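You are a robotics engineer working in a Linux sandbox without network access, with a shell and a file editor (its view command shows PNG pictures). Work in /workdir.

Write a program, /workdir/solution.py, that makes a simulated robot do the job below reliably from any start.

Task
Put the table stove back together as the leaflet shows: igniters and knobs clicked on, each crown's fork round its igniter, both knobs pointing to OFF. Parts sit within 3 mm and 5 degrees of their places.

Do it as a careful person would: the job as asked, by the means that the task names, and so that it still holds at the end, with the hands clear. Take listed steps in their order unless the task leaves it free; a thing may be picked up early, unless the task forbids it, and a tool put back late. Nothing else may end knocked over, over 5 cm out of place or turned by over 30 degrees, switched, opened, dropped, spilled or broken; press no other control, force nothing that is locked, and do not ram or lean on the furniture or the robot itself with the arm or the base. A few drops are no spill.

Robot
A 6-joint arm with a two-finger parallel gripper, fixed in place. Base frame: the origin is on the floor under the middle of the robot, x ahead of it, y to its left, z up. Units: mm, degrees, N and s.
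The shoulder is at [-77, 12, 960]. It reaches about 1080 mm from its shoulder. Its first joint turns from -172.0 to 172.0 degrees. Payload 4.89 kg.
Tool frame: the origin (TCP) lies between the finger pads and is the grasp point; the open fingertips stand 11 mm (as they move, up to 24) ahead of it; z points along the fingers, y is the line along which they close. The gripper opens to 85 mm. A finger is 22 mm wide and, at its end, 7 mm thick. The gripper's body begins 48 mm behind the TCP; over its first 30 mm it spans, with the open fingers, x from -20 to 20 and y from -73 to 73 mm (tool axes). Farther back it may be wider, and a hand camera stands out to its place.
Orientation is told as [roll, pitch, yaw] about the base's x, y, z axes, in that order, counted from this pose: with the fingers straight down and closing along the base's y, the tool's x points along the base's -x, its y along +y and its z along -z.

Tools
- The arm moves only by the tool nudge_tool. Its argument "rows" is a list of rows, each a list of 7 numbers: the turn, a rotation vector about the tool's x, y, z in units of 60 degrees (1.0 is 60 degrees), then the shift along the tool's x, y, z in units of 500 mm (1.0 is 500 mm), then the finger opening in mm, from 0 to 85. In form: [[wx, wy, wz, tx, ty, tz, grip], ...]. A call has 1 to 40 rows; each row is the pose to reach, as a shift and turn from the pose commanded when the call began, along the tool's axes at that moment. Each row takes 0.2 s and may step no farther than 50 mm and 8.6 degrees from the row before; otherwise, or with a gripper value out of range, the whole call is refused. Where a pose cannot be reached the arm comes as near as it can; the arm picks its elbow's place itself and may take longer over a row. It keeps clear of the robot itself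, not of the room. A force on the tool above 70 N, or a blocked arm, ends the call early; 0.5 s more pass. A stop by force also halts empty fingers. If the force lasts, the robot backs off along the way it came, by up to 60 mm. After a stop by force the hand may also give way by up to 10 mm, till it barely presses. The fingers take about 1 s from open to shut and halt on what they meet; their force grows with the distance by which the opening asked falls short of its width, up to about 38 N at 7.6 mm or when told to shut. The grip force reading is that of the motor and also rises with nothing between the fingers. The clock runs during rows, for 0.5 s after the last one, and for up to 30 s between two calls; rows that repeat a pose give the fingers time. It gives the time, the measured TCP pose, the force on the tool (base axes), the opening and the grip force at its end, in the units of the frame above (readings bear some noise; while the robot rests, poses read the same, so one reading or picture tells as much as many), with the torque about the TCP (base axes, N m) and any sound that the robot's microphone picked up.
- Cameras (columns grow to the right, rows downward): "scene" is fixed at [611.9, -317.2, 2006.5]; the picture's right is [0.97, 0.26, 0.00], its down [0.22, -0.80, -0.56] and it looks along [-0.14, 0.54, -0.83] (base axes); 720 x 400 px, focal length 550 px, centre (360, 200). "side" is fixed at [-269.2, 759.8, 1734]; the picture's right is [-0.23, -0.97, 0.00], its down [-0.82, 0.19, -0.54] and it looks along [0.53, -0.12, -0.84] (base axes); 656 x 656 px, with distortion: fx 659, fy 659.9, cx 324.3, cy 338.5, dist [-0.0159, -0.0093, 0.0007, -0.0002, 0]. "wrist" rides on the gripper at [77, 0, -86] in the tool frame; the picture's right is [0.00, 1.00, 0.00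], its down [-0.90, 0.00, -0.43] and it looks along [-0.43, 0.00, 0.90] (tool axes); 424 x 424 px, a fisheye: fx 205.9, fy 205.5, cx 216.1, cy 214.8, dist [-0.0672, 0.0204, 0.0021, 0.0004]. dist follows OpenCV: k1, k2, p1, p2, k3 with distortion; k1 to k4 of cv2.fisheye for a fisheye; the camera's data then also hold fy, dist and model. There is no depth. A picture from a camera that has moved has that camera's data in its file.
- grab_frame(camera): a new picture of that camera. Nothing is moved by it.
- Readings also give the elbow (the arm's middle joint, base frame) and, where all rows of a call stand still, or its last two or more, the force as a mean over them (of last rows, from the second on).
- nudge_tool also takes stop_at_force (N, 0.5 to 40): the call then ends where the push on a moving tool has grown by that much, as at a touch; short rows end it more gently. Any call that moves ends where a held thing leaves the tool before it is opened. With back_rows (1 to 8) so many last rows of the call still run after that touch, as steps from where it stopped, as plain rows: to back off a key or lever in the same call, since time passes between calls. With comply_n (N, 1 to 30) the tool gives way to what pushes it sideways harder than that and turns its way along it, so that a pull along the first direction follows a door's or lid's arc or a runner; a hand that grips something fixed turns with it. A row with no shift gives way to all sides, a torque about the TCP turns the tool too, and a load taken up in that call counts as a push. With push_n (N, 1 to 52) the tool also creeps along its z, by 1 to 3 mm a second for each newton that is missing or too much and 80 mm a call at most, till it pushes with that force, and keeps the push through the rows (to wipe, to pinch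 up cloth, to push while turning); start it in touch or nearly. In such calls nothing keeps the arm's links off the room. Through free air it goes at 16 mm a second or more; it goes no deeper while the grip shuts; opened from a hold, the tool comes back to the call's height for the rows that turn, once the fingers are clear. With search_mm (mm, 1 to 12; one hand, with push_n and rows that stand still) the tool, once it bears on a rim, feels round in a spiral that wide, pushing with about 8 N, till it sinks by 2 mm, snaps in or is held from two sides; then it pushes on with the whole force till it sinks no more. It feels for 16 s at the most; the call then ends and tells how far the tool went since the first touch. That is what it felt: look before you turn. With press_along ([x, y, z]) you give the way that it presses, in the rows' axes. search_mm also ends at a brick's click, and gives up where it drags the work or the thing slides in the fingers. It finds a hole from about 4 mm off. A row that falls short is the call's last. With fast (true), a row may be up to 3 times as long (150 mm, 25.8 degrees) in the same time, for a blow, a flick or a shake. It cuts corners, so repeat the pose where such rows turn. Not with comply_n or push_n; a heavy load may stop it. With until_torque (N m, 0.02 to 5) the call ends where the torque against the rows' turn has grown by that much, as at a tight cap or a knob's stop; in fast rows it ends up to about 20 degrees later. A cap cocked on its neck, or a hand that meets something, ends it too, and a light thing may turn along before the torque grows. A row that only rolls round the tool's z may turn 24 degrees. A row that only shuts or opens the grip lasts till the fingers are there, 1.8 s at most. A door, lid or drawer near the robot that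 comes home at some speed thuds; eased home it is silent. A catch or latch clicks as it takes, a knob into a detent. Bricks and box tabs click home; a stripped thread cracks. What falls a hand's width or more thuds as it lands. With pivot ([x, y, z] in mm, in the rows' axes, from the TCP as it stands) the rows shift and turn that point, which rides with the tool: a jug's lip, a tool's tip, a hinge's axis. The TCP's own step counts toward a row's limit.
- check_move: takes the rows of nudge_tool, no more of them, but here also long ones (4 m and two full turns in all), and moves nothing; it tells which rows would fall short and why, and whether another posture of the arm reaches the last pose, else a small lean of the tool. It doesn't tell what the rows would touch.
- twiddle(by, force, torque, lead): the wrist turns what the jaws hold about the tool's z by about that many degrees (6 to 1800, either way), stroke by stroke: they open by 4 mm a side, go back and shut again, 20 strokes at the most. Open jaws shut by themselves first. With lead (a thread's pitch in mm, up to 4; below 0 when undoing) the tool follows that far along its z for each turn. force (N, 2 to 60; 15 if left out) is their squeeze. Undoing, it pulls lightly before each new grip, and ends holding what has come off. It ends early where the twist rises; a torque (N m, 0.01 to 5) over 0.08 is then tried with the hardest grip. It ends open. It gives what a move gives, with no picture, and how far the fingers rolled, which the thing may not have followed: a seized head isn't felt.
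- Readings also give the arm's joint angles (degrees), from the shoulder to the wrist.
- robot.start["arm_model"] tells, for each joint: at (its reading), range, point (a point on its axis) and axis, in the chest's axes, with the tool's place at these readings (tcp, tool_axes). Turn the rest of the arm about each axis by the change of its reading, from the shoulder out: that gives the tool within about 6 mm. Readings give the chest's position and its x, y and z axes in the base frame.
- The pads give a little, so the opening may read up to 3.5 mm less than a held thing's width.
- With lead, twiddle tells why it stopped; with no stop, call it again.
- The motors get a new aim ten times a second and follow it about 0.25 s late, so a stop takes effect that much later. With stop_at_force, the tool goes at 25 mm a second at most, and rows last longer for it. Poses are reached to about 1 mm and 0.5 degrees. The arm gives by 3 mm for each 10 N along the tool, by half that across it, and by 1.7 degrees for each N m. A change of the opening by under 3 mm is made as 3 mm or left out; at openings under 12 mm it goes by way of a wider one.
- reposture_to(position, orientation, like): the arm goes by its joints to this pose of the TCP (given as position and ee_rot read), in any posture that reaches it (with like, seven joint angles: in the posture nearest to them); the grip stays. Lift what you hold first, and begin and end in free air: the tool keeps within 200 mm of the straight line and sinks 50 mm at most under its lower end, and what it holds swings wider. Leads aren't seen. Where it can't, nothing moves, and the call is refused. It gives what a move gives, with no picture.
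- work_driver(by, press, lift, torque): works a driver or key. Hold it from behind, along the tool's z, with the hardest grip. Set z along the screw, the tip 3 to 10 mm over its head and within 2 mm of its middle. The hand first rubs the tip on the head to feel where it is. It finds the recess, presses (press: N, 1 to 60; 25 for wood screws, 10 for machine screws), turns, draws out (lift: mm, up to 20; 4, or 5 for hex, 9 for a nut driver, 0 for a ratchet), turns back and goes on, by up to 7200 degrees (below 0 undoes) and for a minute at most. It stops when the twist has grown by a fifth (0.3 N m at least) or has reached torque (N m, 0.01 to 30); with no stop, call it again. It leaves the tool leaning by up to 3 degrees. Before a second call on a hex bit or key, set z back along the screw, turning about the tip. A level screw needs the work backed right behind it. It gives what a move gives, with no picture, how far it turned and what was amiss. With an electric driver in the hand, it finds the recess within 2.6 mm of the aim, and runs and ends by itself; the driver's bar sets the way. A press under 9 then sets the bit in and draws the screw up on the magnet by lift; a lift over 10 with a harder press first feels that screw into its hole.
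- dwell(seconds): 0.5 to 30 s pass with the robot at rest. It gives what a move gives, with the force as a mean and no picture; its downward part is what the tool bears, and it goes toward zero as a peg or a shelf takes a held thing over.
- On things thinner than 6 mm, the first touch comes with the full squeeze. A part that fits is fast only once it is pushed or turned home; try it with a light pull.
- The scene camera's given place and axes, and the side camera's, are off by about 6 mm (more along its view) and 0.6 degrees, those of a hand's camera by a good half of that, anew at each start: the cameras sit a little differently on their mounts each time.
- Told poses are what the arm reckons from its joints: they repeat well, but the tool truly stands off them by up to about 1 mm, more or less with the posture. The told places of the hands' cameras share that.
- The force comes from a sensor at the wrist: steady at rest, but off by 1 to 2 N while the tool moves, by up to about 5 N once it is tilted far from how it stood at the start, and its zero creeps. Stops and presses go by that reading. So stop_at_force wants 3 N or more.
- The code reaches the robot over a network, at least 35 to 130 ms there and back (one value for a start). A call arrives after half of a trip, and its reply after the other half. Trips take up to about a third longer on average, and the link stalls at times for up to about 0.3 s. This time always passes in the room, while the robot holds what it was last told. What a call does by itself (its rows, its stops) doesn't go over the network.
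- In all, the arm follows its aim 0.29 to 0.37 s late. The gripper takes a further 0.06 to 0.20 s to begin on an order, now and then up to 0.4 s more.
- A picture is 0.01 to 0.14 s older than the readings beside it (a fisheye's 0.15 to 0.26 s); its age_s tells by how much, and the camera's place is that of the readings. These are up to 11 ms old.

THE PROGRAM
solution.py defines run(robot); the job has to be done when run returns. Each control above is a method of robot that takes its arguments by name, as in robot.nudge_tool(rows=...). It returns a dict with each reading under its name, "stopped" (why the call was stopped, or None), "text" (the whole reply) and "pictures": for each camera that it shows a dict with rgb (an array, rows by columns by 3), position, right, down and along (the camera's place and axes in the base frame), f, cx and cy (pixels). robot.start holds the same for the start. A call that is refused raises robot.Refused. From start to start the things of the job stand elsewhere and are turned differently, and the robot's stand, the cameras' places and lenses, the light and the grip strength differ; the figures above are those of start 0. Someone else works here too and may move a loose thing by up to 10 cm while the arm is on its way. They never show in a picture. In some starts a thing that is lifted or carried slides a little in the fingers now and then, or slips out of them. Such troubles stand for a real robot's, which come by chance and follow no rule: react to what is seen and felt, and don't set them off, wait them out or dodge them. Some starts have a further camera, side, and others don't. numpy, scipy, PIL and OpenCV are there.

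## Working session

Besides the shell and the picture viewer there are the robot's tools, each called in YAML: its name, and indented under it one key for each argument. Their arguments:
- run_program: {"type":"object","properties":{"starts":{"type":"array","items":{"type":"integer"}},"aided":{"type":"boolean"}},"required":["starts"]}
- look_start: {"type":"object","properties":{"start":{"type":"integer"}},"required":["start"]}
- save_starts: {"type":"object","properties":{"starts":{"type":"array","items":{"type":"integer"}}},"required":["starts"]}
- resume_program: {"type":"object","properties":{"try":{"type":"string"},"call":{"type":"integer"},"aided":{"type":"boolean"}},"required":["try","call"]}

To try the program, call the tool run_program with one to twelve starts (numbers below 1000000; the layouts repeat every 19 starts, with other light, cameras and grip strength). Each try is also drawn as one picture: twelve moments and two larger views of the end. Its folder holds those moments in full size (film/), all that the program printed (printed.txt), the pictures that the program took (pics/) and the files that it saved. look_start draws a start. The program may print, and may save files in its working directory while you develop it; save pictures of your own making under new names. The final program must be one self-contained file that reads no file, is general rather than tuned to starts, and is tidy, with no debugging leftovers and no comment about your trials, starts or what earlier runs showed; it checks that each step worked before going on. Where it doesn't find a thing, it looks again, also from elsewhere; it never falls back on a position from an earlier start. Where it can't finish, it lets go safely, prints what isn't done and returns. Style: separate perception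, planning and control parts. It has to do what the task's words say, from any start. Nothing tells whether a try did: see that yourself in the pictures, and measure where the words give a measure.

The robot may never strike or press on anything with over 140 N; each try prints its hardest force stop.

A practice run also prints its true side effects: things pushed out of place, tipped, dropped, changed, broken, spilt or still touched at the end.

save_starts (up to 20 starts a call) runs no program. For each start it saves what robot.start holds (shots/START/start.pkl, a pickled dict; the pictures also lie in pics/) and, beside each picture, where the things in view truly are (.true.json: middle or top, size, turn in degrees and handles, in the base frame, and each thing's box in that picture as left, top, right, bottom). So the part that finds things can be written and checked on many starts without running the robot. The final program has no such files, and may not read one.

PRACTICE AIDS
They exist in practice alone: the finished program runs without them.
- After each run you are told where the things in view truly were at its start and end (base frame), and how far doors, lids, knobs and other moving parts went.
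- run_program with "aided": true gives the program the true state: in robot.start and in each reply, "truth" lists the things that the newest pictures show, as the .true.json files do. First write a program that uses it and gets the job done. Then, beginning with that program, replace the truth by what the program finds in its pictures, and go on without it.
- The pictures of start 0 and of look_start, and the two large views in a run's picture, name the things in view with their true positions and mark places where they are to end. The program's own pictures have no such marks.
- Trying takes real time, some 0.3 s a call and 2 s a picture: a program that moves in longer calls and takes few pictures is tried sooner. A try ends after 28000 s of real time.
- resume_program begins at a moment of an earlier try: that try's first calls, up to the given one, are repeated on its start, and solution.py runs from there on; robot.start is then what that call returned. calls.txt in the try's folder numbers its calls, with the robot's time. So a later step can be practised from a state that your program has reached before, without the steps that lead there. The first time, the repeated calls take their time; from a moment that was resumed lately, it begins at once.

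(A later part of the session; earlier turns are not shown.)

```bash
cd /workdir; ls -la . src dev tmp | head -120; cat src/00_head.py src/10_geometry.py
```

```text
.:
total 48
drwxr-xr-x  9 agent agent  4096 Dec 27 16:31 .
drwxr-xr-x 22 root  root   4096 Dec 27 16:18 ..
drwxr-xr-x  2 agent agent  4096 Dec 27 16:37 dev
drwxr-xr-x  2 agent agent  4096 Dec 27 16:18 pics
drwxr-xr-x  9 agent agent  4096 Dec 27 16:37 runs
drwxr-xr-x 21 agent agent  4096 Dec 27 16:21 shots
-rw-r--r--  1 agent agent 10972 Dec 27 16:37 solution.py
drwxr-xr-x  2 agent agent  4096 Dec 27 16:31 src
drwxr-xr-x  3 agent agent  4096 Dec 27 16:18 start0
drwxr-xr-x  2 agent agent  4096 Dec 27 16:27 tmp

dev:
total 80
drwxr-xr-x 2 agent agent 4096 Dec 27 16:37 .
drwxr-xr-x 9 agent agent 4096 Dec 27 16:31 ..
-rw-r--r-- 1 agent agent 4361 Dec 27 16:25 base.py
-rw-r--r-- 1 agent agent 1921 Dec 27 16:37 base2.py
-rw-r--r-- 1 agent agent 6122 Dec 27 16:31 core0.py
-rw-r--r-- 1 agent agent 1000 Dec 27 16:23 e1.py
-rw-r--r-- 1 agent agent 1051 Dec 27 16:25 e2.py
-rw-r--r-- 1 agent agent  946 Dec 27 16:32 e3.py
-rw-r--r-- 1 agent agent 1170 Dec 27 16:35 e4.py
-rw-r--r-- 1 agent agent 2114 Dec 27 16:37 e5.py
-rw-r--r-- 1 agent agent  638 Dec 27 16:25 leaf.py
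-rw-r--r-- 1 agent agent  392 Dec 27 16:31 m1.npy
-rw-r--r-- 1 agent agent 1441 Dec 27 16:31 m1.py
-rw-r--r-- 1 agent agent 2976 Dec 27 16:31 m2.py
-rw-r--r-- 1 agent agent  795 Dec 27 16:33 m3.py
-rw-r--r-- 1 agent agent 1020 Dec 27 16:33 m4.py
-rw-r--r-- 1 agent agent 1855 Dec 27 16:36 m5.py
-rw-r--r-- 1 agent agent  732 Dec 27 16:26 viz.py

src:
total 20
drwxr-xr-x 2 agent agent 4096 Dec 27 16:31 .
drwxr-xr-x 9 agent agent 4096 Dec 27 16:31 ..
-rw-r--r-- 1 agent agent  254 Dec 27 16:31 00_head.py
-rw-r--r-- 1 agent agent 6683 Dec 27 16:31 10_geometry.py

tmp:
total 17064
drwxr-xr-x 2 agent agent    4096 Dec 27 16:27 .
drwxr-xr-x 9 agent agent    4096 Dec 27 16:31 ..
-rw-r--r-- 1 agent agent 1709843 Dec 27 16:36 a.png
-rw-r--r-- 1 agent agent 1678980 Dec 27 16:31 b.png
-rw-r--r-- 1 agent agent 2047511 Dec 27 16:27 c.png
-rw-r--r-- 1 agent agent 1401904 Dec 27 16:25 l1.png
-rw-r--r-- 1 agent agent 1381552 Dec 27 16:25 l2.png
-rw-r--r-- 1 agent agent  676973 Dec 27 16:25 l3.png
-rw-r--r-- 1 agent agent 2744382 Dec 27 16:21 sc0.png
-rw-r--r-- 1 agent agent 2730887 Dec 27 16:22 sc12.png
-rw-r--r-- 1 agent agent  429622 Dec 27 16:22 sc18.png
-rw-r--r-- 1 agent agent 2616003 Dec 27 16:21 sc6.png
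-rw-r--r-- 1 agent agent   24854 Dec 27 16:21 truth.txt
"""Reassembles a two-burner table stove as its leaflet shows."""

from collections import namedtuple
from functools import lru_cache
from itertools import combinations, product

import cv2
import numpy as np
from scipy.spatial.transform import Rotation

# ======================================================================================
# Geometry
# ======================================================================================

UP = np.array([0.0, 0.0, 1.0])


def unit(v):
    v = np.asarray(v, float)
    return v / (np.linalg.norm(v, axis=-1, keepdims=True) + 1e-12)


def wrap(angle, period=360.0):
    return (angle + period / 2) % period - period / 2


def heading(v):
    return float(np.degrees(np.arctan2(v[1], v[0])))


def angle_between(a, b):
    return float(np.degrees(np.arccos(np.clip(unit(a) @ unit(b), -1, 1))))


def shift(x=0.0, y=0.0, z=0.0):
    pose = np.eye(4)
    pose[:3, 3] = x, y, z
    return pose


def turn(x=0.0, y=0.0, z=0.0):
    """The pose turned by a rotation vector in degrees."""
    pose = np.eye(4)
    pose[:3, :3] = cv2.Rodrigues(np.radians([x, y, z]).astype(float))[0]
    return pose


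def twist(step):
    """A pose from three shifts and a rotation vector."""
    return shift(*step[:3]) @ turn(*step[3:])


def untwist(pose):
    return np.r_[pose[:3, 3], Rotation.from_matrix(pose[:3, :3]).as_rotvec(degrees=True)]


def inverse(pose):
    result = np.eye(4)
    result[:3, :3] = pose[:3, :3].T
    result[:3, 3] = -pose[:3, :3].T @ pose[:3, 3]
    return result


def apply(pose, points):
    return np.asarray(points, float) @ pose[:3, :3].T + pose[:3, 3]


def frame(origin, z, x):
    """The pose at origin with the given z axis, and its x axis as near to x as can be."""
    z = unit(z)
    y = unit(np.cross(z, x))
    pose = shift(*origin)
    pose[:3, :3] = np.column_stack([np.cross(y, z), y, z])
    return pose


def blend(a, b, share):
    return a @ twist(untwist(inverse(a) @ b) * share)


def gap(a, b):
    """Distance and angle between two poses."""
    step = untwist(inverse(a) @ b)
    return float(np.linalg.norm(step[:3])), float(np.linalg.norm(step[3:]))


def slab_span(origins, directions, low, high):
    """Where rays enter and leave the space between low and high, axis by axis."""
    directions = np.where(np.abs(directions) < 1e-9, 1e-9, directions)
    a, b = (low - origins) / directions, (high - origins) / directions
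    return np.minimum(a, b), np.maximum(a, b)


def circle_span(origins, directions, radius):
    """Where rays enter and leave an endless cylinder round the z axis."""
    a = np.sum(directions[:, :2] ** 2, 1) + 1e-12
    b = np.sum(origins[:, :2] * directions[:, :2], 1)
    square = b * b - a * (np.sum(origins[:, :2] ** 2, 1) - radius ** 2)
    root = np.sqrt(np.maximum(square, 0))
    return (np.where(square > 0, (-b - root) / a, np.inf),
            np.where(square > 0, (-b + root) / a, np.inf))


def circle(radius, z, spacing):
    """Points on a level circle and its direction at each."""
    angles = np.linspace(0, 2 * np.pi, max(12, int(2 * np.pi * radius / spacing)), endpoint=False)
    c, s = np.cos(angles), np.sin(angles)
    return np.column_stack([radius * c, radius * s, z + 0 * c]), np.column_stack([-s, c, 0 * c])


def segment(a, b, spacing):
    """Points on a line, clear of its ends, and its direction at each."""
    a, b = np.asarray(a, float), np.asarray(b, float)
    count = max(1, int(np.linalg.norm(b - a) / spacing))
    shares = (np.arange(count) + 1.0) / (count + 1)
    return a + shares[:, None] * (b - a), np.tile(unit(b - a), (count, 1))


class Round:
    """An upright cylinder, with or without a bore."""

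    def __init__(self, radius, low, high, bore=0.0, at=(0.0, 0.0), shade=None, spacing=None):
        self.radius, self.low, self.high, self.bore = radius, low, high, bore
        self.pose, self.shade, self.spacing = shift(*at), shade, spacing

    def edges(self, eye, spacing):
        lines = [circle(self.radius, self.high, spacing)]
        if self.bore:
            lines.append(circle(self.bore, self.high, spacing))
        if self.high > self.low:
            lines.append(circle(self.radius, self.low, spacing))
            if self.bore:
                lines.append(circle(self.bore, self.low, spacing))
            distance = np.hypot(*eye[:2])
            if distance > 1.5 * self.radius:
                for side in (-1, 1):
                    angle = np.arctan2(eye[1], eye[0]) + side * np.arccos(self.radius / distance)
                    x, y = self.radius * np.cos(angle), self.radius * np.sin(angle)
                    lines.append(segment([x, y, self.low], [x, y, self.high], spacing))
        return lines

    def blocks(self, origins, directions):
        start, end = slab_span(origins[:, 2], directions[:, 2], self.low, self.high)
        enter, leave = circle_span(origins, directions, self.radius)
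        start, end = np.maximum(np.maximum(start, enter), 0), np.minimum(end, leave)
        if not self.bore:
            return end >= start
        enter, leave = circle_span(origins, directions, self.bore)
        return (np.minimum(end, enter) >= start) | (end >= np.maximum(start, leave))

    def distance(self, points):
        radial = np.hypot(points[:, 0], points[:, 1])
        sideways = radial - self.radius
        if self.bore:
            sideways = np.maximum(sideways, self.bore - radial)
        excess = np.column_stack([sideways, np.maximum(self.low - points[:, 2], points[:, 2] - self.high)])
        return np.linalg.norm(np.maximum(excess, 0), axis=1) + np.minimum(excess.max(1), 0)


class Block:
    """A box between two corners."""

    def __init__(self, low, high, pose=np.eye(4), shade=None, spacing=None):
        self.low, self.high = np.minimum(low, high).astype(float), np.maximum(low, high).astype(float)
        self.pose, self.shade, self.spacing = pose, shade, spacing

    def edges(self, eye, spacing):
        corners = list(product(*zip(self.low, self.high)))
        return [segment(a, b, spacing) for a, b in combinations(sorted(set(corners)), 2)
                if sum(p != q for p, q in zip(a, b)) == 1]

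    def blocks(self, origins, directions):
        start, end = slab_span(origins, directions, self.low, self.high)
        return end.min(1) >= np.maximum(start.max(1), 0)

    def distance(self, points):
        excess = np.maximum(self.low - points, points - self.high)
        return np.linalg.norm(np.maximum(excess, 0), axis=1) + np.minimum(excess.max(1), 0)


def blocked(solids, origins, directions):
    """Which rays meet one of the solids."""
    result = np.zeros(len(origins), bool)
    for solid in solids:
        back = inverse(solid.pose)
        result |= solid.blocks(apply(back, origins), directions @ back[:3, :3].T)
    return result


def distance_to(solids, points):
    return np.min([solid.distance(apply(inverse(solid.pose), points)) for solid in solids], 0)
```

```bash
cd /workdir; cat dev/core0.py; cat dev/base2.py; cat dev/e5.py
```

```text
import glob, json, pickle, sys, time
exec(open('/workdir/src/00_head.py').read()); exec(open('/workdir/src/10_geometry.py').read())
MOUNT=frame([77,0,-86.],[-0.431,0,0.9024],[0,1,0])
class View:
    def __init__(self,d,tool=None):
        self.rgb=d['rgb']; self.told=frame(d['position'],d['along'],d['right']); self.pose=self.told
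        self.focal=np.array([d['f'],d.get('fy',d['f'])]); self.centre=np.array([d['cx'],d['cy']]); self.fisheye=d.get('model')=='fisheye'; self.dist=np.array(d.get('dist',np.zeros(5)))
        im=cv2.GaussianBlur(self.rgb.astype(np.float32),(0,0),0.7); self.image=im
        self.gx=cv2.Sobel(im,cv2.CV_32F,1,0,scale=1/8); self.gy=cv2.Sobel(im,cv2.CV_32F,0,1,scale=1/8)
        h,w=im.shape[:2]; v,u=np.mgrid[:h,:w]
        self.usable=(np.hypot(u-self.centre[0],v-self.centre[1])<205)&(v<330)&~((v>238)&(np.abs(u-216)>60))&(u>3)&(u<w-4)&(v>3)
        self.noise=np.median(np.sqrt((self.gx**2+self.gy**2).mean(2))[self.usable])
    def project(s,P,pose=None):
        q=apply(inverse(s.pose if pose is None else pose),P); k=s.dist
        r=np.hypot(q[...,0],q[...,1])+1e-12; t=np.arctan2(r,q[...,2]); t2=t*t
        g=t*(1+t2*(k[0]+t2*(k[1]+t2*(k[2]+t2*k[3]))))/r
        return q[...,:2]*g[...,None]*s.focal+s.centre
def loadv(path):
    d=json.load(open(path+'.json')); d['rgb']=cv2.imread(path+'.png')[...,::-1].copy(); return View(d)
def pics(run,cam='wrist'):
    d=glob.glob(f'/workdir/runs/{run:03d}_*')[0]
    return [f[:-4] for f in sorted(glob.glob(d+f'/pics/*_{cam}.png'),key=lambda f:int(f.split('/')[-1].split('_')[0]))]
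def sample(im,uv): 
    uv=uv.astype(np.float32); return cv2.remap(im,uv[...,0],uv[...,1],cv2.INTER_LINEAR)
def edges_of(solids,eye,spacing):
    P=[];T=[];I=[]
    for i,s in enumerate(solids):
        for j,(p,t) in enumerate(s.edges(apply(inverse(s.pose),eye),s.spacing or spacing)):
            P.append(apply(s.pose,p));T.append(t@s.pose[:3,:3].T);I.append(np.full(len(p),i*100+j))
    return np.vstack(P),np.vstack(T),np.concatenate(I)
def visible(solids,view,pose,spacing,outline=False):
    eye=apply(inverse(pose),view.pose[:3,3]); P,T,I=edges_of(solids,eye,spacing)
    d=unit(eye-P); side=unit(np.cross(T,d))
    a=blocked(solids,P+0.3*side+1.5*d,d); b=blocked(solids,P-0.3*side+1.5*d,d)
    ok=~(a&b)
    if outline:
        ok&=blocked(solids,P+0.5*side-300*d,d)!=blocked(solids,P-0.5*side-300*d,d)
    uv=view.project(apply(pose,P)); ok&=sample(view.usable.astype(np.float32),uv[None])[0]>0.99
    ok&=np.linalg.norm(np.cross(T,d),axis=1)>0.25
    return P[ok],T[ok],I[ok]
def search(view,pose,P,T,reach):
    uv=view.project(apply(pose,P)); t=unit(view.project(apply(pose,P+0.1*T))-uv); n=np.column_stack([-t[:,1],t[:,0]])
    o=np.arange(-reach-.5,reach+.51,0.5); at=uv[:,None]+o[None,:,None]*n[:,None]
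    gx,gy=sample(view.gx,at),sample(view.gy,at)
    a=((gx*n[:,None,0:1]+gy*n[:,None,1:2])**2).mean(2); b=((gx*t[:,None,0:1]+gy*t[:,None,1:2])**2).mean(2)
    s=np.sqrt(a)/view.noise; q=s*(a/(a+b+1e-9))**2
    pk=(s[:,1:-1]>=s[:,:-2])&(s[:,1:-1]>s[:,2:]); m=pk*(q[:,1:-1]/(q[:,1:-1]+4))*np.exp(-0.5*(o[1:-1]/reach)**2)
    k=m.argmax(1)+1; i=np.arange(len(P)); l,c,r=s[i,k-1],s[i,k],s[i,k+1]
    off=o[k]+0.25*np.clip((l-r)/(l-2*c+r-1e-9),-1,1); w=(m.max(1)>0)*q[i,k]**2/(q[i,k]**2+16)
    return uv+off[:,None]*n,n,w
def devfit(views,build,x0,sig,reaches=(6,4,3,2,1.5,1.5),spacing=2,outline=False,verbose=False):
    """build(x,i)->(solids,pose,campose)"""
    x=np.array(x0,float); x0=x.copy(); sig=np.array(sig,float)
    for reach in reaches:
        obs=[]
        for i,v in enumerate(views):
            solids,pose,cp=build(x,i); v.pose=cp
            P,T,I=visible(solids,v,pose,spacing,outline)
            if len(P)==0: obs.append(None); continue
            uv,n,w=search(v,pose,P,T,reach)
            obs.append((P,I,uv,n,w,solids))
        def res(x):
            out=[]
            for i,(v,o) in enumerate(zip(views,obs)):
                if o is None: continue
                P,I,uv,n,w,s0=o; solids,pose,cp=build(x,i); Q=P.copy()
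                for j,(a,b) in enumerate(zip(s0,solids)):
                    m=I//100==j
                    if not m.any(): continue
                    q=apply(inverse(a.pose),P[m])
                    if isinstance(a,Round):
                        r=np.hypot(q[:,0],q[:,1]); rn=np.where(np.abs(r-a.radius)<1e-3,b.radius,b.bore); q[:,:2]*=(rn/r)[:,None]
                        q[:,2]=b.low+(q[:,2]-a.low)/(a.high-a.low+1e-9)*(b.high-b.low)
                    else: q=b.low+(q-a.low)/(a.high-a.low+1e-9)*(b.high-b.low)
                    Q[m]=apply(b.pose,q)
                out.append(((v.project(apply(pose,Q),cp)-uv)*n).sum(1))
            return np.concatenate(out)
        w0=np.concatenate([o[4] for o in obs if o is not None])
        r=res(x); J=np.column_stack([(res(x+1e-3*e)-r)/1e-3 for e in np.eye(len(x))]); dx=np.zeros(len(x))
        for it in range(6):
            w=w0/(1+((r+J@dx)/(reach/3))**2)**2/0.5**2
            H=J.T@(J*w[:,None])+np.diag(1/sig**2); dx=-np.linalg.solve(H,J.T@(w*r)+(x-x0)/sig**2)
        x=x+dx; r=res(x)
        if verbose: print(reach,len(r),np.sqrt((w*r*r).sum()/w.sum()))
    return x,np.sqrt(np.diag(np.linalg.inv(H))),np.sqrt((w*r*r).sum()/w.sum())
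def overlay(view,solids,pose,w=None,s=4,outline=False,spacing=2):
    P,T,I=visible(solids,view,pose,spacing,outline); uv=view.project(apply(pose,P))
    f=view.rgb.astype(np.float32)
    c=(uv.min(0)+uv.max(0))/2 if len(uv) else np.array([212,212]); w=w or (max(np.ptp(uv,axis=0))+16 if len(uv) else 100); k=440/w
    M=np.array([[k,0,220-k*c[0]],[0,k,220-k*c[1]]]); im=cv2.warpAffine(f,M,(440,440),flags=cv2.INTER_CUBIC)
    im=(np.clip(im/np.percentile(im,99.5),0,1)**.7*255).astype(np.uint8)
    for p in uv: cv2.circle(im,tuple(np.round((M[:,:2]@p+M[:,2])*16).astype(int)),14,(255,0,0),-1,cv2.LINE_AA,4)
    return im
def grid(ims,n):
    ims=list(ims)
    while len(ims)%n: ims.append(ims[0]*0)
    return np.vstack([np.hstack(ims[i:i+n]) for i in range(0,len(ims),n)])
def save(n,rgb): cv2.imwrite('/workdir/tmp/'+n,np.ascontiguousarray(rgb[...,::-1]) if rgb.ndim==3 else rgb)
import json
np.set_printoptions(precision=1,suppress=True,linewidth=200)
D0=np.diag([-1.,1,-1,1])
def pose_of(r):
    T=shift(*r['position']); T[:3,:3]=Rotation.from_euler('xyz',r['ee_rot'],degrees=True).as_matrix(); return T@D0
def tip(w): return 24.5-57+np.sqrt(57**2-((w-11)/2)**2)
def hand(p,yaw,tilt=0): return shift(*p)@turn(z=yaw)@D0@turn(y=tilt)
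def brief(r):
    return ' | '.join(l for l in r['text'].split('\n') if not l.startswith(('chest','elbow','joint','t:','force:' if 'mean force' in r else 'xx'))).replace('position: ','').replace('ee_rot: ','').replace('grip_width','w').replace('finger_force','ff').replace('; the commanded pose now lies on the row\'s line, as far along as the tool got','').replace('the force on the tool changed by as much as was asked','F')
class A2:
    def __init__(s,robot): s.r=robot; s.last=robot.start; s.cmd=pose_of(s.last); s.g=s.last['grip_width'] if s.last['finger_force']<5 else 0; s.g=min(85,s.g); s.n=0
    @property
    def pose(s): return pose_of(s.last)
    def go(s,T=None,g=None,step=45,astep=8,hold=0,tag='',**kw):
        T=s.cmd if T is None else T; s.g=s.g if g is None else g
        d,a=gap(s.cmd,T); n=int(max(1,np.ceil(d/step),np.ceil(a/astep)))
        u=untwist(inverse(s.cmd)@T); rows=[list(u[3:]*i/n/60)+list(u[:3]*i/n/500)+[s.g] for i in list(range(1,n+1))+[n]*hold]
        s.last=s.r.nudge_tool(rows=[[float(x) for x in r] for r in rows],**kw); s.n+=1
        if s.last['stopped'] or 'out of reach' in s.last['text'] or 'push_n' in kw or 'comply_n' in kw: s.cmd=s.pose
        else: s.cmd=T
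        if tag: print(s.n,tag,kw,'->',brief(s.last))
    def up(s,dz,**kw): s.go(shift(z=dz)@s.cmd,**kw)
    def pic(s,c='wrist'): s.n+=1; s.last_pic=s.r.grab_frame(camera=c); return s.last_pic
    def truth(s,name):
        r=s.pic()
        print('   TRUTH',s.n,[(t['centre'],t['yaw'],t['tilt'],t['foot_top_z']) for t in r['truth'] if name in t['name']])
def run(robot):
    a=A2(robot); S=shift(316.7,543,800.7)@turn(z=-45); W=lambda *p:apply(S,p)
    d=np.array([np.cos(np.radians(-58)),np.sin(np.radians(-58)),0]); c=np.array([561.8,439.7,753.5])
    a.go(hand([400,450,930],0),g=25)
    a.go(hand(c+[0,0,100],-58),g=25); a.go(hand(c+[0,0,35],-58),hold=1); a.truth('igniter')
    a.go(hand([c[0],c[1],748+1.5+24.5],-58),step=3,stop_at_force=5,tag='down'); a.go(g=0,tag='close'); a.truth('igniter')
    a.up(90,tag='lift'); a.truth('igniter')
    # lay on the stove with the electrode toward stove +x
    a.go(hand(W(0,-85,40),-45)); a.go(hand(W(0,-85,20),-45),step=2,stop_at_force=3,tag='lay'); a.go(g=22,tag='open'); a.truth('igniter')
    a.up(25,hold=1); a.truth('igniter')
    # tilted pick: camera (tool +x) up, body toward +x => tool z toward -x
    ang=50
    z=S[:3,:3]@[-np.sin(np.radians(ang)),0,-np.cos(np.radians(ang))]
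    T=frame([0,0,0],z,UP)
    corner=W(-12.5+19,0-85,1.0)
    T=shift(*(corner-apply(T,[-11,0,24.5])))@T
    print(T)
    a.go(shift(z=25)@T,hold=1,tag='pre'); a.truth('igniter')
    a.go(shift(z=-3)@T,step=3,stop_at_force=3,tag='touch'); a.up(1,tag='up'); a.go(g=0,tag='close'); a.truth('igniter')
    part=frame(W(-12.5,-85,5.5),S[:3,0],UP); held=inverse(a.pose)@part
    a.up(40,tag='lift'); a.truth('igniter')
    goal=frame(W(0,-85,0),UP,-S[:3,0]); T=goal@inverse(held); print(T)
    a.go(shift(z=25)@T,hold=1,tag='turned'); a.truth('igniter'); a.pic('side')
    a.go(shift(z=-4)@T,step=2,stop_at_force=3,tag='stand'); a.truth('igniter'); a.go(g=22,tag='open'); a.truth('igniter')
    a.up(40); a.truth('igniter')
    T=hand(W(0,-85,14+24.5),45)
    a.go(shift(z=25)@T,hold=1); a.truth('igniter'); a.go(T,step=3,stop_at_force=4,tag='down'); a.go(g=0,tag='close'); a.truth('igniter')
    a.up(30); T=hand(W(100,-1,4+14+24.5),45); a.go(shift(z=16)@T,hold=1,tag='hover'); a.truth('igniter')
    a.go(shift(z=-2)@T,step=2,stop_at_force=4,tag='insert'); a.truth('igniter')
    for i in range(6): a.up(-2,hold=2,tag='press')
    a.truth('igniter'); a.up(9,hold=2,tag='relax');a.go(g=22,tag='open'); a.up(30,hold=1); a.truth('igniter')
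```

View /workdir/start0/pics/000_side.png

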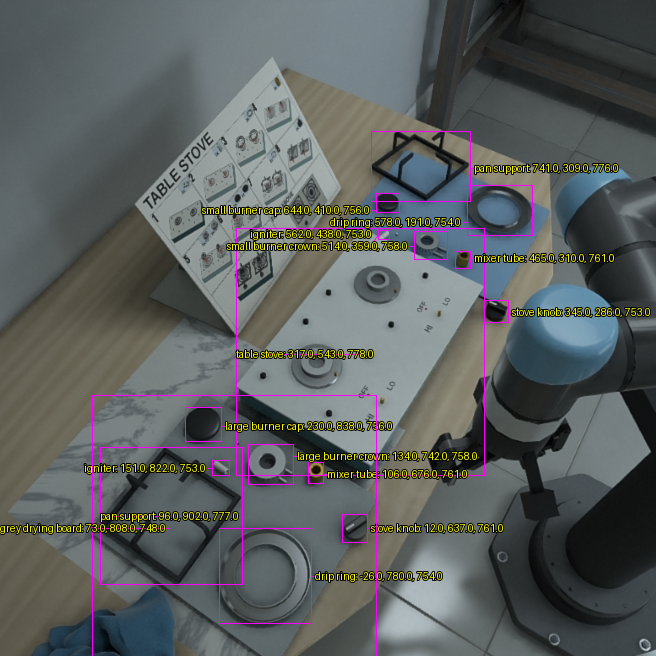

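```bash
cd /workdir; head -60 tmp/truth.txt; cat dev/viz.py; cat shots/0/pics/*side*.true.json | head -c 3000; ls runs/008*/pics; cat runs/008*/printed.txt | cut -c1-260
```

```text
--- 0
   drip ring [-26.0, 780.0, 754.0] [132.0, 132.0, 12.0] -45.0 0 [748.0, 760.0] {}
   drip ring [578.0, 191.0, 754.0] [132.0, 132.0, 12.0] -128.0 0 [748.0, 760.0] {}
   grey drying board [73.0, 808.0, 748.0] [280.0, 340.0, 16.0] -45.0 0 [740.0, 756.0] {}
   igniter [151.0, 822.0, 753.0] [11.0, 11.0, 29.0] 41.0 90 [748.0, 759.0] {}
   igniter [562.0, 438.0, 753.0] [11.0, 11.0, 29.0] -52.0 90 [748.0, 759.0] {}
   large burner cap [230.0, 838.0, 756.0] [58.0, 58.0, 16.0] -45.0 0 [748.0, 763.0] {}
   large burner crown [134.0, 742.0, 758.0] [58.0, 70.0, 21.0] -45.0 0 [748.0, 769.0] {}
   mixer tube [106.0, 676.0, 761.0] [24.0, 24.0, 26.0] 9.0 0 [748.0, 774.0] {}
   mixer tube [465.0, 310.0, 761.0] [24.0, 24.0, 26.0] -45.0 0 [748.0, 774.0] {}
   pan support [96.0, 902.0, 777.0] [150.0, 150.0, 58.0] -45.0 0 [748.0, 806.0] {}
   pan support [741.0, 309.0, 776.0] [150.0, 150.0, 58.0] -56.0 4 [740.0, 812.0] {}
   small burner cap [644.0, 410.0, 756.0] [46.0, 46.0, 16.0] 135.0 0 [748.0, 763.0] {}
   small burner crown [514.0, 359.0, 758.0] [46.0, 64.0, 21.0] -45.0 0 [748.0, 769.0] {}
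   stove knob [12.0, 637.0, 761.0] [38.0, 38.0, 27.0] 21.0 0 [748.0, 775.0] {}
   stove knob [345.0, 286.0, 753.0] [38.0, 38.0, 27.0] -41.0 0 [740.0, 767.0] {}
   table stove [317.0, 543.0, 778.0] [404.0, 254.0, 77.0] -45.0 0 [740.0, 817.0] {}
--- 1
   drip ring [-26.0, 780.0, 754.0] [132.0, 132.0, 12.0] -45.0 0 [748.0, 760.0] {}
   drip ring [554.0, 167.0, 754.0] [132.0, 132.0, 12.0] 132.0 0 [748.0, 760.0] {}
   igniter [204.0, 773.0, 753.0] [11.0, 11.0, 29.0] -1.0 90 [748.0, 759.0] {}
   igniter [561.0, 413.0, 762.0] [11.0, 11.0, 29.0] -45.0 0 [748.0, 777.0] {}
   large burner cap [248.0, 835.0, 756.0] [58.0, 58.0, 16.0] -78.0 0 [748.0, 763.0] {}
   large burner crown [134.0, 742.0, 758.0] [58.0, 70.0, 21.0] -45.0 0 [748.0, 769.0] {}
   mixer tube [83.0, 692.0, 761.0] [24.0, 24.0, 26.0] -45.0 0 [748.0, 774.0] {}
   mixer tube [465.0, 310.0, 761.0] [24.0, 24.0, 26.0] -45.0 0 [748.0, 774.0] {}
   pan support [96.0, 902.0, 777.0] [150.0, 150.0, 58.0] -45.0 0 [748.0, 806.0] {}
   pan support [742.0, 394.0, 776.0] [150.0, 150.0, 58.0] -43.0 5 [740.0, 812.0] {}
   small burner cap [585.0, 518.0, 749.0] [46.0, 46.0, 16.0] 97.0 5 [738.0, 759.0] {}
   small burner crown [514.0, 359.0, 758.0] [46.0, 64.0, 21.0] -45.0 0 [748.0, 769.0] {}
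   stove knob [25.0, 602.0, 759.0] [38.0, 38.0, 27.0] 149.0 20 [738.0, 780.0] {}
   stove knob [449.0, 247.0, 761.0] [38.0, 38.0, 27.0] -69.0 0 [748.0, 775.0] {}
   table stove [317.0, 543.0, 778.0] [404.0, 254.0, 77.0] -45.0 0 [740.0, 817.0] {}
--- 2
   blue drying board [688.0, 193.0, 748.0] [280.0, 340.0, 16.0] -45.0 0 [740.0, 756.0] {}
   drip ring [80.0, 674.0, 754.0] [132.0, 132.0, 12.0] -45.0 0 [748.0, 760.0] {}
   drip ring [629.0, 80.0, 754.0] [132.0, 132.0, 12.0] -146.0 0 [748.0, 760.0] {}
   igniter [214.0, 552.0, 753.0] [11.0, 11.0, 29.0] -14.0 90 [748.0, 759.0] {}
   igniter [679.0, 412.0, 745.0] [11.0, 11.0, 29.0] 93.0 90 [740.0, 751.0] {}
   large burner cap [336.0, 732.0, 756.0] [58.0, 58.0, 16.0] -45.0 0 [748.0, 763.0] {}
   large burner crown [240.0, 636.0, 758.0] [58.0, 70.0, 21.0] -45.0 0 [748.0, 769.0] {}
   mixer tube [189.0, 586.0, 761.0] [24.0, 24.0, 26.0] -45.0 0 [748.0, 774.0] {}
   mixer tube [559.0, 221.0, 761.0] [24.0, 24.0, 26.0] -146.0 0 [748.0, 774.0] {}
   pan support [202.0, 796.0, 777.0] [150.0, 150.0, 58.0] -45.0 0 [748.0, 806.0] {}
   pan support [868.0, 265.0, 775.0] [150.0, 150.0, 58.0] -46.0 3 [740.0, 810.0] {}
   small burner cap [722.0, 301.0, 756.0] [46.0, 46.0, 16.0] -131.0 0 [748.0, 763.0] {}
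   small burner crown [620.0, 253.0, 758.0] [46.0, 64.0, 21.0] -45.0 0 [748.0, 769.0] {}
   stove knob [141.0, 544.0, 761.0] [38.0, 38.0, 27.0] -80.0 0 [748.0, 775.0] {}
   stove knob [671.0, 213.0, 761.0] [38.0, 38.0, 27.0] -1.0 0 [748.0, 775.0] {}
   table stove [423.0, 437.0, 778.0] [404.0, 254.0, 77.0] -45.0 0 [740.0, 817.0] {}
--- 3
   blue drying board [723.0, 299.0, 748.0] [280.0, 340.0, 16.0] -45.0 0 [740.0, 756.0] {}
   drip ring [115.0, 780.0, 754.0] [132.0, 132.0, 12.0] -45.0 0 [748.0, 760.0] {}
   drip ring [695.0, 200.0, 754.0] [132.0, 132.0, 12.0] -45.0 0 [748.0, 760.0] {}
   igniter [213.0, 738.0, 753.0] [11.0, 11.0, 29.0] -55.0 90 [748.0, 759.0] {}
   igniter [742.0, 411.0, 753.0] [11.0, 11.0, 29.0] 97.0 90 [748.0, 759.0] {}
   large burner cap [371.0, 838.0, 756.0] [58.0, 58.0, 16.0] -45.0 0 [748.0, 763.0] {}
   large burner crown [286.0, 751.0, 758.0] [58.0, 70.0, 21.0] -118.0 0 [748.0, 769.0] {}
   mixer tube [225.0, 692.0, 761.0] [24.0, 24.0, 26.0] -45.0 0 [748.0, 774.0] {}
   mixer tube [607.0, 310.0, 761.0] [24.0, 24.0, 26.0] -45.0 0 [748.0, 774.0] {}
from base import *
import glob
def pics(run,cam='wrist'):
    d=glob.glob(f'/workdir/runs/{run:03d}_*')[0]
    return [f[:-4] for f in sorted(glob.glob(d+f'/pics/*_{cam}.png'),key=lambda f:int(f.split('/')[-1].split('_')[0]))]
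def norm(im,g=0.7):
    f=im.astype(np.float32); f/=np.percentile(f,99.5); return (np.clip(f,0,1)**g*255).astype(np.uint8)
def look(c,P,w,s,g=0.7):
    P=np.asarray(P,float); d=unit(P-c.p); ex=unit(np.cross(d,[0,0,1])) if abs(d[2])<.99 else unit(-c.R[:,0]+d*(c.R[:,0]@d)); ey=np.cross(d,ex)
    return norm(plane_view(c,P-ex*w/2-ey*w/2,ex,ey,w,w,s),g)
def grid(ims,n):
    ims=list(ims)
    while len(ims)%n: ims.append(ims[0]*0)
    return np.vstack([np.hstack(ims[i:i+n]) for i in range(0,len(ims),n)])
{"time_s": 0.0, "things": [{"name": "table stove", "centre": [317.0, 543.0, 778.0], "size": [404.0, 254.0, 77.0], "yaw": -45.0, "tilt": 0, "foot_top_z": [740.0, 817.0], "box": [236, 228, 484, 475]}, {"name": "drip ring", "centre": [-26.0, 780.0, 754.0], "size": [132.0, 132.0, 12.0], "yaw": -45.0, "tilt": 0, "foot_top_z": [748.0, 760.0], "box": [219, 528, 311, 623]}, {"name": "mixer tube", "centre": [106.0, 676.0, 761.0], "size": [24.0, 24.0, 26.0], "yaw": 9.0, "tilt": 0, "foot_top_z": [748.0, 774.0], "box": [308, 462, 323, 483]}, {"name": "large burner crown", "centre": [134.0, 742.0, 758.0], "size": [58.0, 70.0, 21.0], "yaw": -45.0, "tilt": 0, "foot_top_z": [748.0, 769.0], "box": [248, 444, 293, 484]}, {"name": "large burner cap", "centre": [230.0, 838.0, 756.0], "size": [58.0, 58.0, 16.0], "yaw": -45.0, "tilt": 0, "foot_top_z": [748.0, 763.0], "box": [185, 407, 221, 441]}, {"name": "pan support", "centre": [96.0, 902.0, 777.0], "size": [150.0, 150.0, 58.0], "yaw": -45.0, "tilt": 0, "foot_top_z": [748.0, 806.0], "box": [100, 447, 242, 584]}, {"name": "drip ring", "centre": [578.0, 191.0, 754.0], "size": [132.0, 132.0, 12.0], "yaw": -128.0, "tilt": 0, "foot_top_z": [748.0, 760.0], "box": [467, 185, 532, 235]}, {"name": "mixer tube", "centre": [465.0, 310.0, 761.0], "size": [24.0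, 24.0, 26.0], "yaw": -45.0, "tilt": 0, "foot_top_z": [748.0, 774.0], "box": [455, 251, 470, 268]}, {"name": "small burner crown", "centre": [514.0, 359.0, 758.0], "size": [46.0, 64.0, 21.0], "yaw": -45.0, "tilt": 0, "foot_top_z": [748.0, 769.0], "box": [414, 231, 447, 259]}, {"name": "small burner cap", "centre": [644.0, 410.0, 756.0], "size": [46.0, 46.0, 16.0], "yaw": 135.0, "tilt": 0, "foot_top_z": [748.0, 763.0], "box": [376, 193, 399, 212]}, {"name": "pan support", "centre": [741.0, 309.0, 776.0], "size": [150.0, 150.0, 58.0], "yaw": -56.0, "tilt": 4, "foot_top_z": [740.0, 812.0], "box": [371, 131, 470, 201]}, {"name": "igniter", "centre": [151.0, 822.0, 753.0], "size": [11.0, 11.0, 29.0], "yaw": 41.0, "tilt": 90, "foot_top_z": [748.0, 759.0], "box": [212, 460, 229, 475]}, {"name": "stove knob", "centre": [12.0, 637.0, 761.0], "size": [38.0, 38.0, 27.0], "yaw": 21.0, "tilt": 0, "foot_top_z": [748.0, 775.0], "box": [342, 514, 367, 542]}, {"name": "igniter", "centre": [562.0, 438.0, 753.0], "size": [11.0, 11.0, 29.0], "yaw": -52.0, "tilt": 90, "foot_top_z": [748.0, 759.0], "box": [378, 230, 389, 239]}, {"name": "stove knob", "centre": [345.0, 286.0, 753.0], "size": [38.0, 38.0, 27.0], "yaw": -41.0, "tilt": 0, "foot_top_z": [740.0, 767.0], "box": [484, 300, 508, 322]}, {"name": "grey drying board", "centre": [73.0, 808.0, 748.0], "size": [280.0, 340.0, 16.0], "yaw": -45.0, "tilt": 0, "foot_top_z": [740.0, 756.0], "box": [92, 395, 376, 664]}]}000_scene.json
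000_scene.png
000_side.json
000_side.png
000_wrist.json
000_wrist.png
005_wrist.json
005_wrist.png
008_wrist.json
008_wrist.png
011_wrist.json
011_wrist.png
016_wrist.json
016_wrist.png
018_wrist.json
018_wrist.png
020_wrist.json
020_wrist.png
025_wrist.json
025_wrist.png
027_wrist.json
027_wrist.png
030_wrist.json
030_wrist.png
031_side.json
031_side.png
033_wrist.json
033_wrist.png
035_wrist.json
035_wrist.png
038_wrist.json
038_wrist.png
040_wrist.json
040_wrist.png
044_wrist.json
044_wrist.png
047_wrist.json
047_wrist.png
050_wrist.json
050_wrist.png
058_wrist.json
058_wrist.png
063_wrist.json
063_wrist.png
   TRUTH 4 [([151.0, 822.0, 753.0], 41.0, 90, [748.0, 759.0]), ([562.0, 438.0, 753.0], -52.0, 90, [748.0, 759.0])]
5 down {'stop_at_force': 5} -> [562.2, 440.0, 774.3] | [-0.2, 0.0, -58.0] | force: [-0.3, -0.2, 0.3] | moment: [0.05, -0.05, 0.03] | w: 25.2 | ff: 0.1
6 close {} -> [562.2, 440.0, 774.3] | [-0.2, 0.0, -58.0] | mean force: [-0.19, -0.16, 0.01] | moment: [0.05, -0.03, 0.03] | w: 10.8 | ff: 38.3
   TRUTH 7 [([151.0, 822.0, 753.0], 41.0, 90, [748.0, 759.0]), ([562.0, 439.0, 753.0], -50.0, 90, [748.0, 759.0])]
8 lift {} -> [562.0, 439.7, 864.5] | [0.1, 0.0, -58.0] | force: [-0.4, 0.2, -0.7] | moment: [-0.02, -0.08, 0.01] | w: 10.8 | ff: 37.7
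   TRUTH 9 [([151.0, 822.0, 753.0], 41.0, 90, [748.0, 759.0]), ([562.0, 439.0, 844.0], -114.0, 90, [838.0, 849.0])]
11 lay {'stop_at_force': 3} -> [257.0, 483.1, 826.0] | [0.1, -0.3, -45.3] | force: [-0.2, 0.4, 0.1] | moment: [-0.05, -0.04, 0.02] | w: 10.8 | ff: 38.0 | stopped in row 10: F
12 open {} -> [257.0, 483.1, 826.0] | [0.1, -0.3, -45.3] | mean force: [-0.11, 0.16, -0.01] | moment: [-0.02, -0.02, 0.02] | w: 22.1 | ff: 0.1
   TRUTH 13 [([151.0, 822.0, 753.0], 41.0, 90, [748.0, 759.0]), ([258.0, 483.0, 805.0], 44.0, 90, [799.0, 812.0])]
   TRUTH 15 [([151.0, 822.0, 753.0], 41.0, 90, [748.0, 759.0]), ([258.0, 483.0, 805.0], 44.0, 90, [799.0, 812.0])]
[[ -0.5   0.7  -0.5 269.5]
 [  0.5   0.7   0.5 470. ]
 [  0.8   0.   -0.6 825.9]
 [  0.    0.    0.    1. ]]
16 pre {} -> [269.9, 470.1, 851.0] | [0.1, 50.1, -44.7] | force: [-1.3, 2.0, 0.1] | moment: [-0.15, -0.21, 0.05] | w: 22.1 | ff: 0.0
   TRUTH 17 [([151.0, 822.0, 753.0], 41.0, 90, [748.0, 759.0]), ([258.0, 483.0, 805.0], 44.0, 90, [799.0, 812.0])]
18 touch {'stop_at_force': 3} -> [269.5, 470.2, 824.3] | [0.1, 50.1, -44.6] | force: [-1.0, 2.0, 1.2] | moment: [-0.17, -0.21, 0.11] | w: 22.1 | ff: 0.0 | stopped in row 10: F
19 up {} -> [269.6, 470.5, 825.4] | [0.1, 50.1, -44.7] | force: [-0.9, 1.8, 0.7] | moment: [-0.2, -0.21, 0.09] | w: 22.1 | ff: 0.2
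20 close {} -> [269.6, 470.5, 825.5] | [0.1, 50.1, -44.7] | mean force: [-0.93, 1.86, 0.87] | moment: [-0.19, -0.22, 0.08] | w: 10.8 | ff: 37.6
   TRUTH 21 [([151.0, 822.0, 753.0], 41.0, 90, [748.0, 759.0]), ([257.0, 482.0, 805.0], 43.0, 90, [798.0, 813.0])]
22 lift {} -> [269.2, 470.1, 865.6] | [0.0, 50.1, -44.7] | force: [-1.3, 1.5, 0.1] | moment: [-0.11, -0.22, 0.04] | w: 10.8 | ff: 37.3
   TRUTH 23 [([151.0, 822.0, 753.0], 41.0, 90, [748.0, 759.0]), ([257.0, 482.0, 846.0], 43.0, 90, [838.0, 853.0])]
[[ -0.5   0.7   0.5 243.3]
 [  0.5   0.7  -0.5 496.8]
 [ -0.6  -0.   -0.8 831.2]
 [  0.    0.    0.    1. ]]
24 turned {} -> [243.2, 496.8, 856.1] | [-0.4, -39.7, -44.9] | force: [0.8, 0.4, -1.6] | moment: [-0.18, 0.01, -0.02] | w: 10.8 | ff: 37.6
   TRUTH 25 [([151.0, 822.0, 753.0], 41.0, 90, [748.0, 759.0]), ([257.0, 483.0, 838.0], 110.0, 2, [823.0, 853.0])]
27 stand {'stop_at_force': 3} -> [243.7, 497.1, 832.9] | [-0.4, -39.6, -44.9] | force: [0.6, 0.1, -1.0] | moment: [-0.08, 0.03, 0.01] | w: 10.8 | ff: 37.5 | stopped in row 15: F
   TRUTH 28 [([151.0, 822.0, 753.0], 41.0, 90, [748.0, 759.0]), ([257.0, 483.0, 815.0], 110.0, 2, [800.0, 829.0])]
29 open {} -> [243.7, 497.1, 832.9] | [-0.4, -39.6, -44.9] | mean force: [0.32, -0.12, -1.16] | moment: [-0.04, 0.0, 0.06] | w: 21.6 | ff: 0.0
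   TRUTH 30 [([151.0, 822.0, 753.0], 41.0, 90, [748.0, 759.0]), ([258.0, 483.0, 814.0], 110.0, 0, [800.0, 829.0])]
   TRUTH 32 [([151.0, 822.0, 753.0], 41.0, 90, [748.0, 759.0]), ([258.0, 483.0, 814.0], 110.0, 0, [800.0, 829.0])]
   TRUTH 34 [([151.0, 822.0, 753.0], 41.0, 90, [748.0, 759.0]), ([258.0, 483.0, 814.0], 110.0, 0, [800.0, 829.0])]
35 down {'stop_at_force': 4} -> [256.2, 482.5, 838.6] | [0.2, 0.0, 45.2] | force: [-0.5, 0.1, 0.4] | moment: [0.01, -0.08, 0.03] | w: 21.6 | ff: 0.0
36 close {} -> [256.3, 482.5, 838.9] | [-0.2, 0.2, 45.2] | mean force: [-0.4, -0.08, 0.57] | moment: [-0.04, -0.1, 0.02] | w: 10.8 | ff: 37.8
   TRUTH 37 [([151.0, 822.0, 753.0], 41.0, 90, [748.0, 759.0]), ([257.0, 483.0, 815.0], 110.0, 1, [800.0, 829.0])]
39 hover {} -> [386.4, 470.9, 858.9] | [-0.2, 0.0, 45.2] | force: [-0.5, -0.6, 0.2] | moment: [0.08, -0.06, 0.02] | w: 10.8 | ff: 37.8
   TRUTH 40 [([151.0, 822.0, 753.0], 41.0, 90, [748.0, 759.0]), ([387.0, 472.0, 834.0], 110.0, 1, [820.0, 849.0])]
41 insert {'stop_at_force': 4} -> [386.0, 471.1, 851.4] | [-0.2, 0.0, 45.2] | force: [-0.7, -0.1, -0.1] | moment: [0.01, -0.08, 0.02] | w: 10.8 | ff: 38.2 | stopped in row 6: F
   TRUTH 42 [([151.0, 822.0, 753.0], 41.0, 90, [748.0, 759.0]), ([387.0, 472.0, 827.0], 110.0, 1, [812.0, 842.0])]
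43 press {} -> [385.9, 471.3, 851.4] | [-0.4, 0.1, 45.2] | mean force: [-1.11, -3.25, 4.85] | moment: [-0.08, -0.03, 0.02] | w: 10.8 | ff: 37.9
44 press {} -> [385.9, 471.2, 851.4] | [-0.2, 0.0, 45.2] | mean force: [-2.15, -1.93, 9.48] | moment: [-0.11, 0.03, 0.01] | w: 10.8 | ff: 38.0
45 press {} -> [385.9, 471.3, 851.3] | [-0.2, 0.0, 45.2] | mean force: [-2.89, -2.08, 13.85] | moment: [-0.08, 0.04, 0.02] | w: 10.8 | ff: 37.2
46 press {} -> [386.3, 471.4, 843.7] | [-0.2, -0.1, 45.2] | mean force: [-0.79, -0.2, 5.08] | moment: [0.08, -0.08, 0.02] | w: 10.8 | ff: 37.9 | heard: snap
47 press {} -> [386.3, 471.3, 843.7] | [-0.2, -0.1, 45.2] | mean force: [-1.27, -1.04, 5.23] | moment: [-0.02, -0.07, 0.03] | w: 10.8 | ff: 37.4
48 press {} -> [386.3, 471.3, 843.7] | [-0.2, -0.1, 45.2] | mean force: [-2.06, -1.73, 9.93] | moment: [0.01, -0.06, 0.03] | w: 10.8 | ff: 38.3
   TRUTH 49 [([151.0, 822.0, 753.0], 41.0, 90, [748.0, 759.0]), ([387.0, 472.0, 819.0], 110.0, 2, [805.0, 834.0])]
50 relax {} -> [386.3, 471.3, 843.7] | [-0.2, 0.0, 45.2] | mean force: [1.32, 1.32, -11.42] | moment: [0.11, -0.09, 0.02] | w: 10.8 | ff: 36.9
51 open {} -> [386.3, 471.8, 844.9] | [-0.2, 0.0, 45.2] | mean force: [-0.27, -0.04, 0.34] | moment: [0.0, -0.07, 0.01] | w: 21.6 | ff: 0.1 | heard: pop
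   TRUTH 53 [([151.0, 822.0, 753.0], 41.0, 90, [748.0, 759.0]), ([387.0, 472.0, 821.0], 104.0, 0, [806.0, 835.0])]
```

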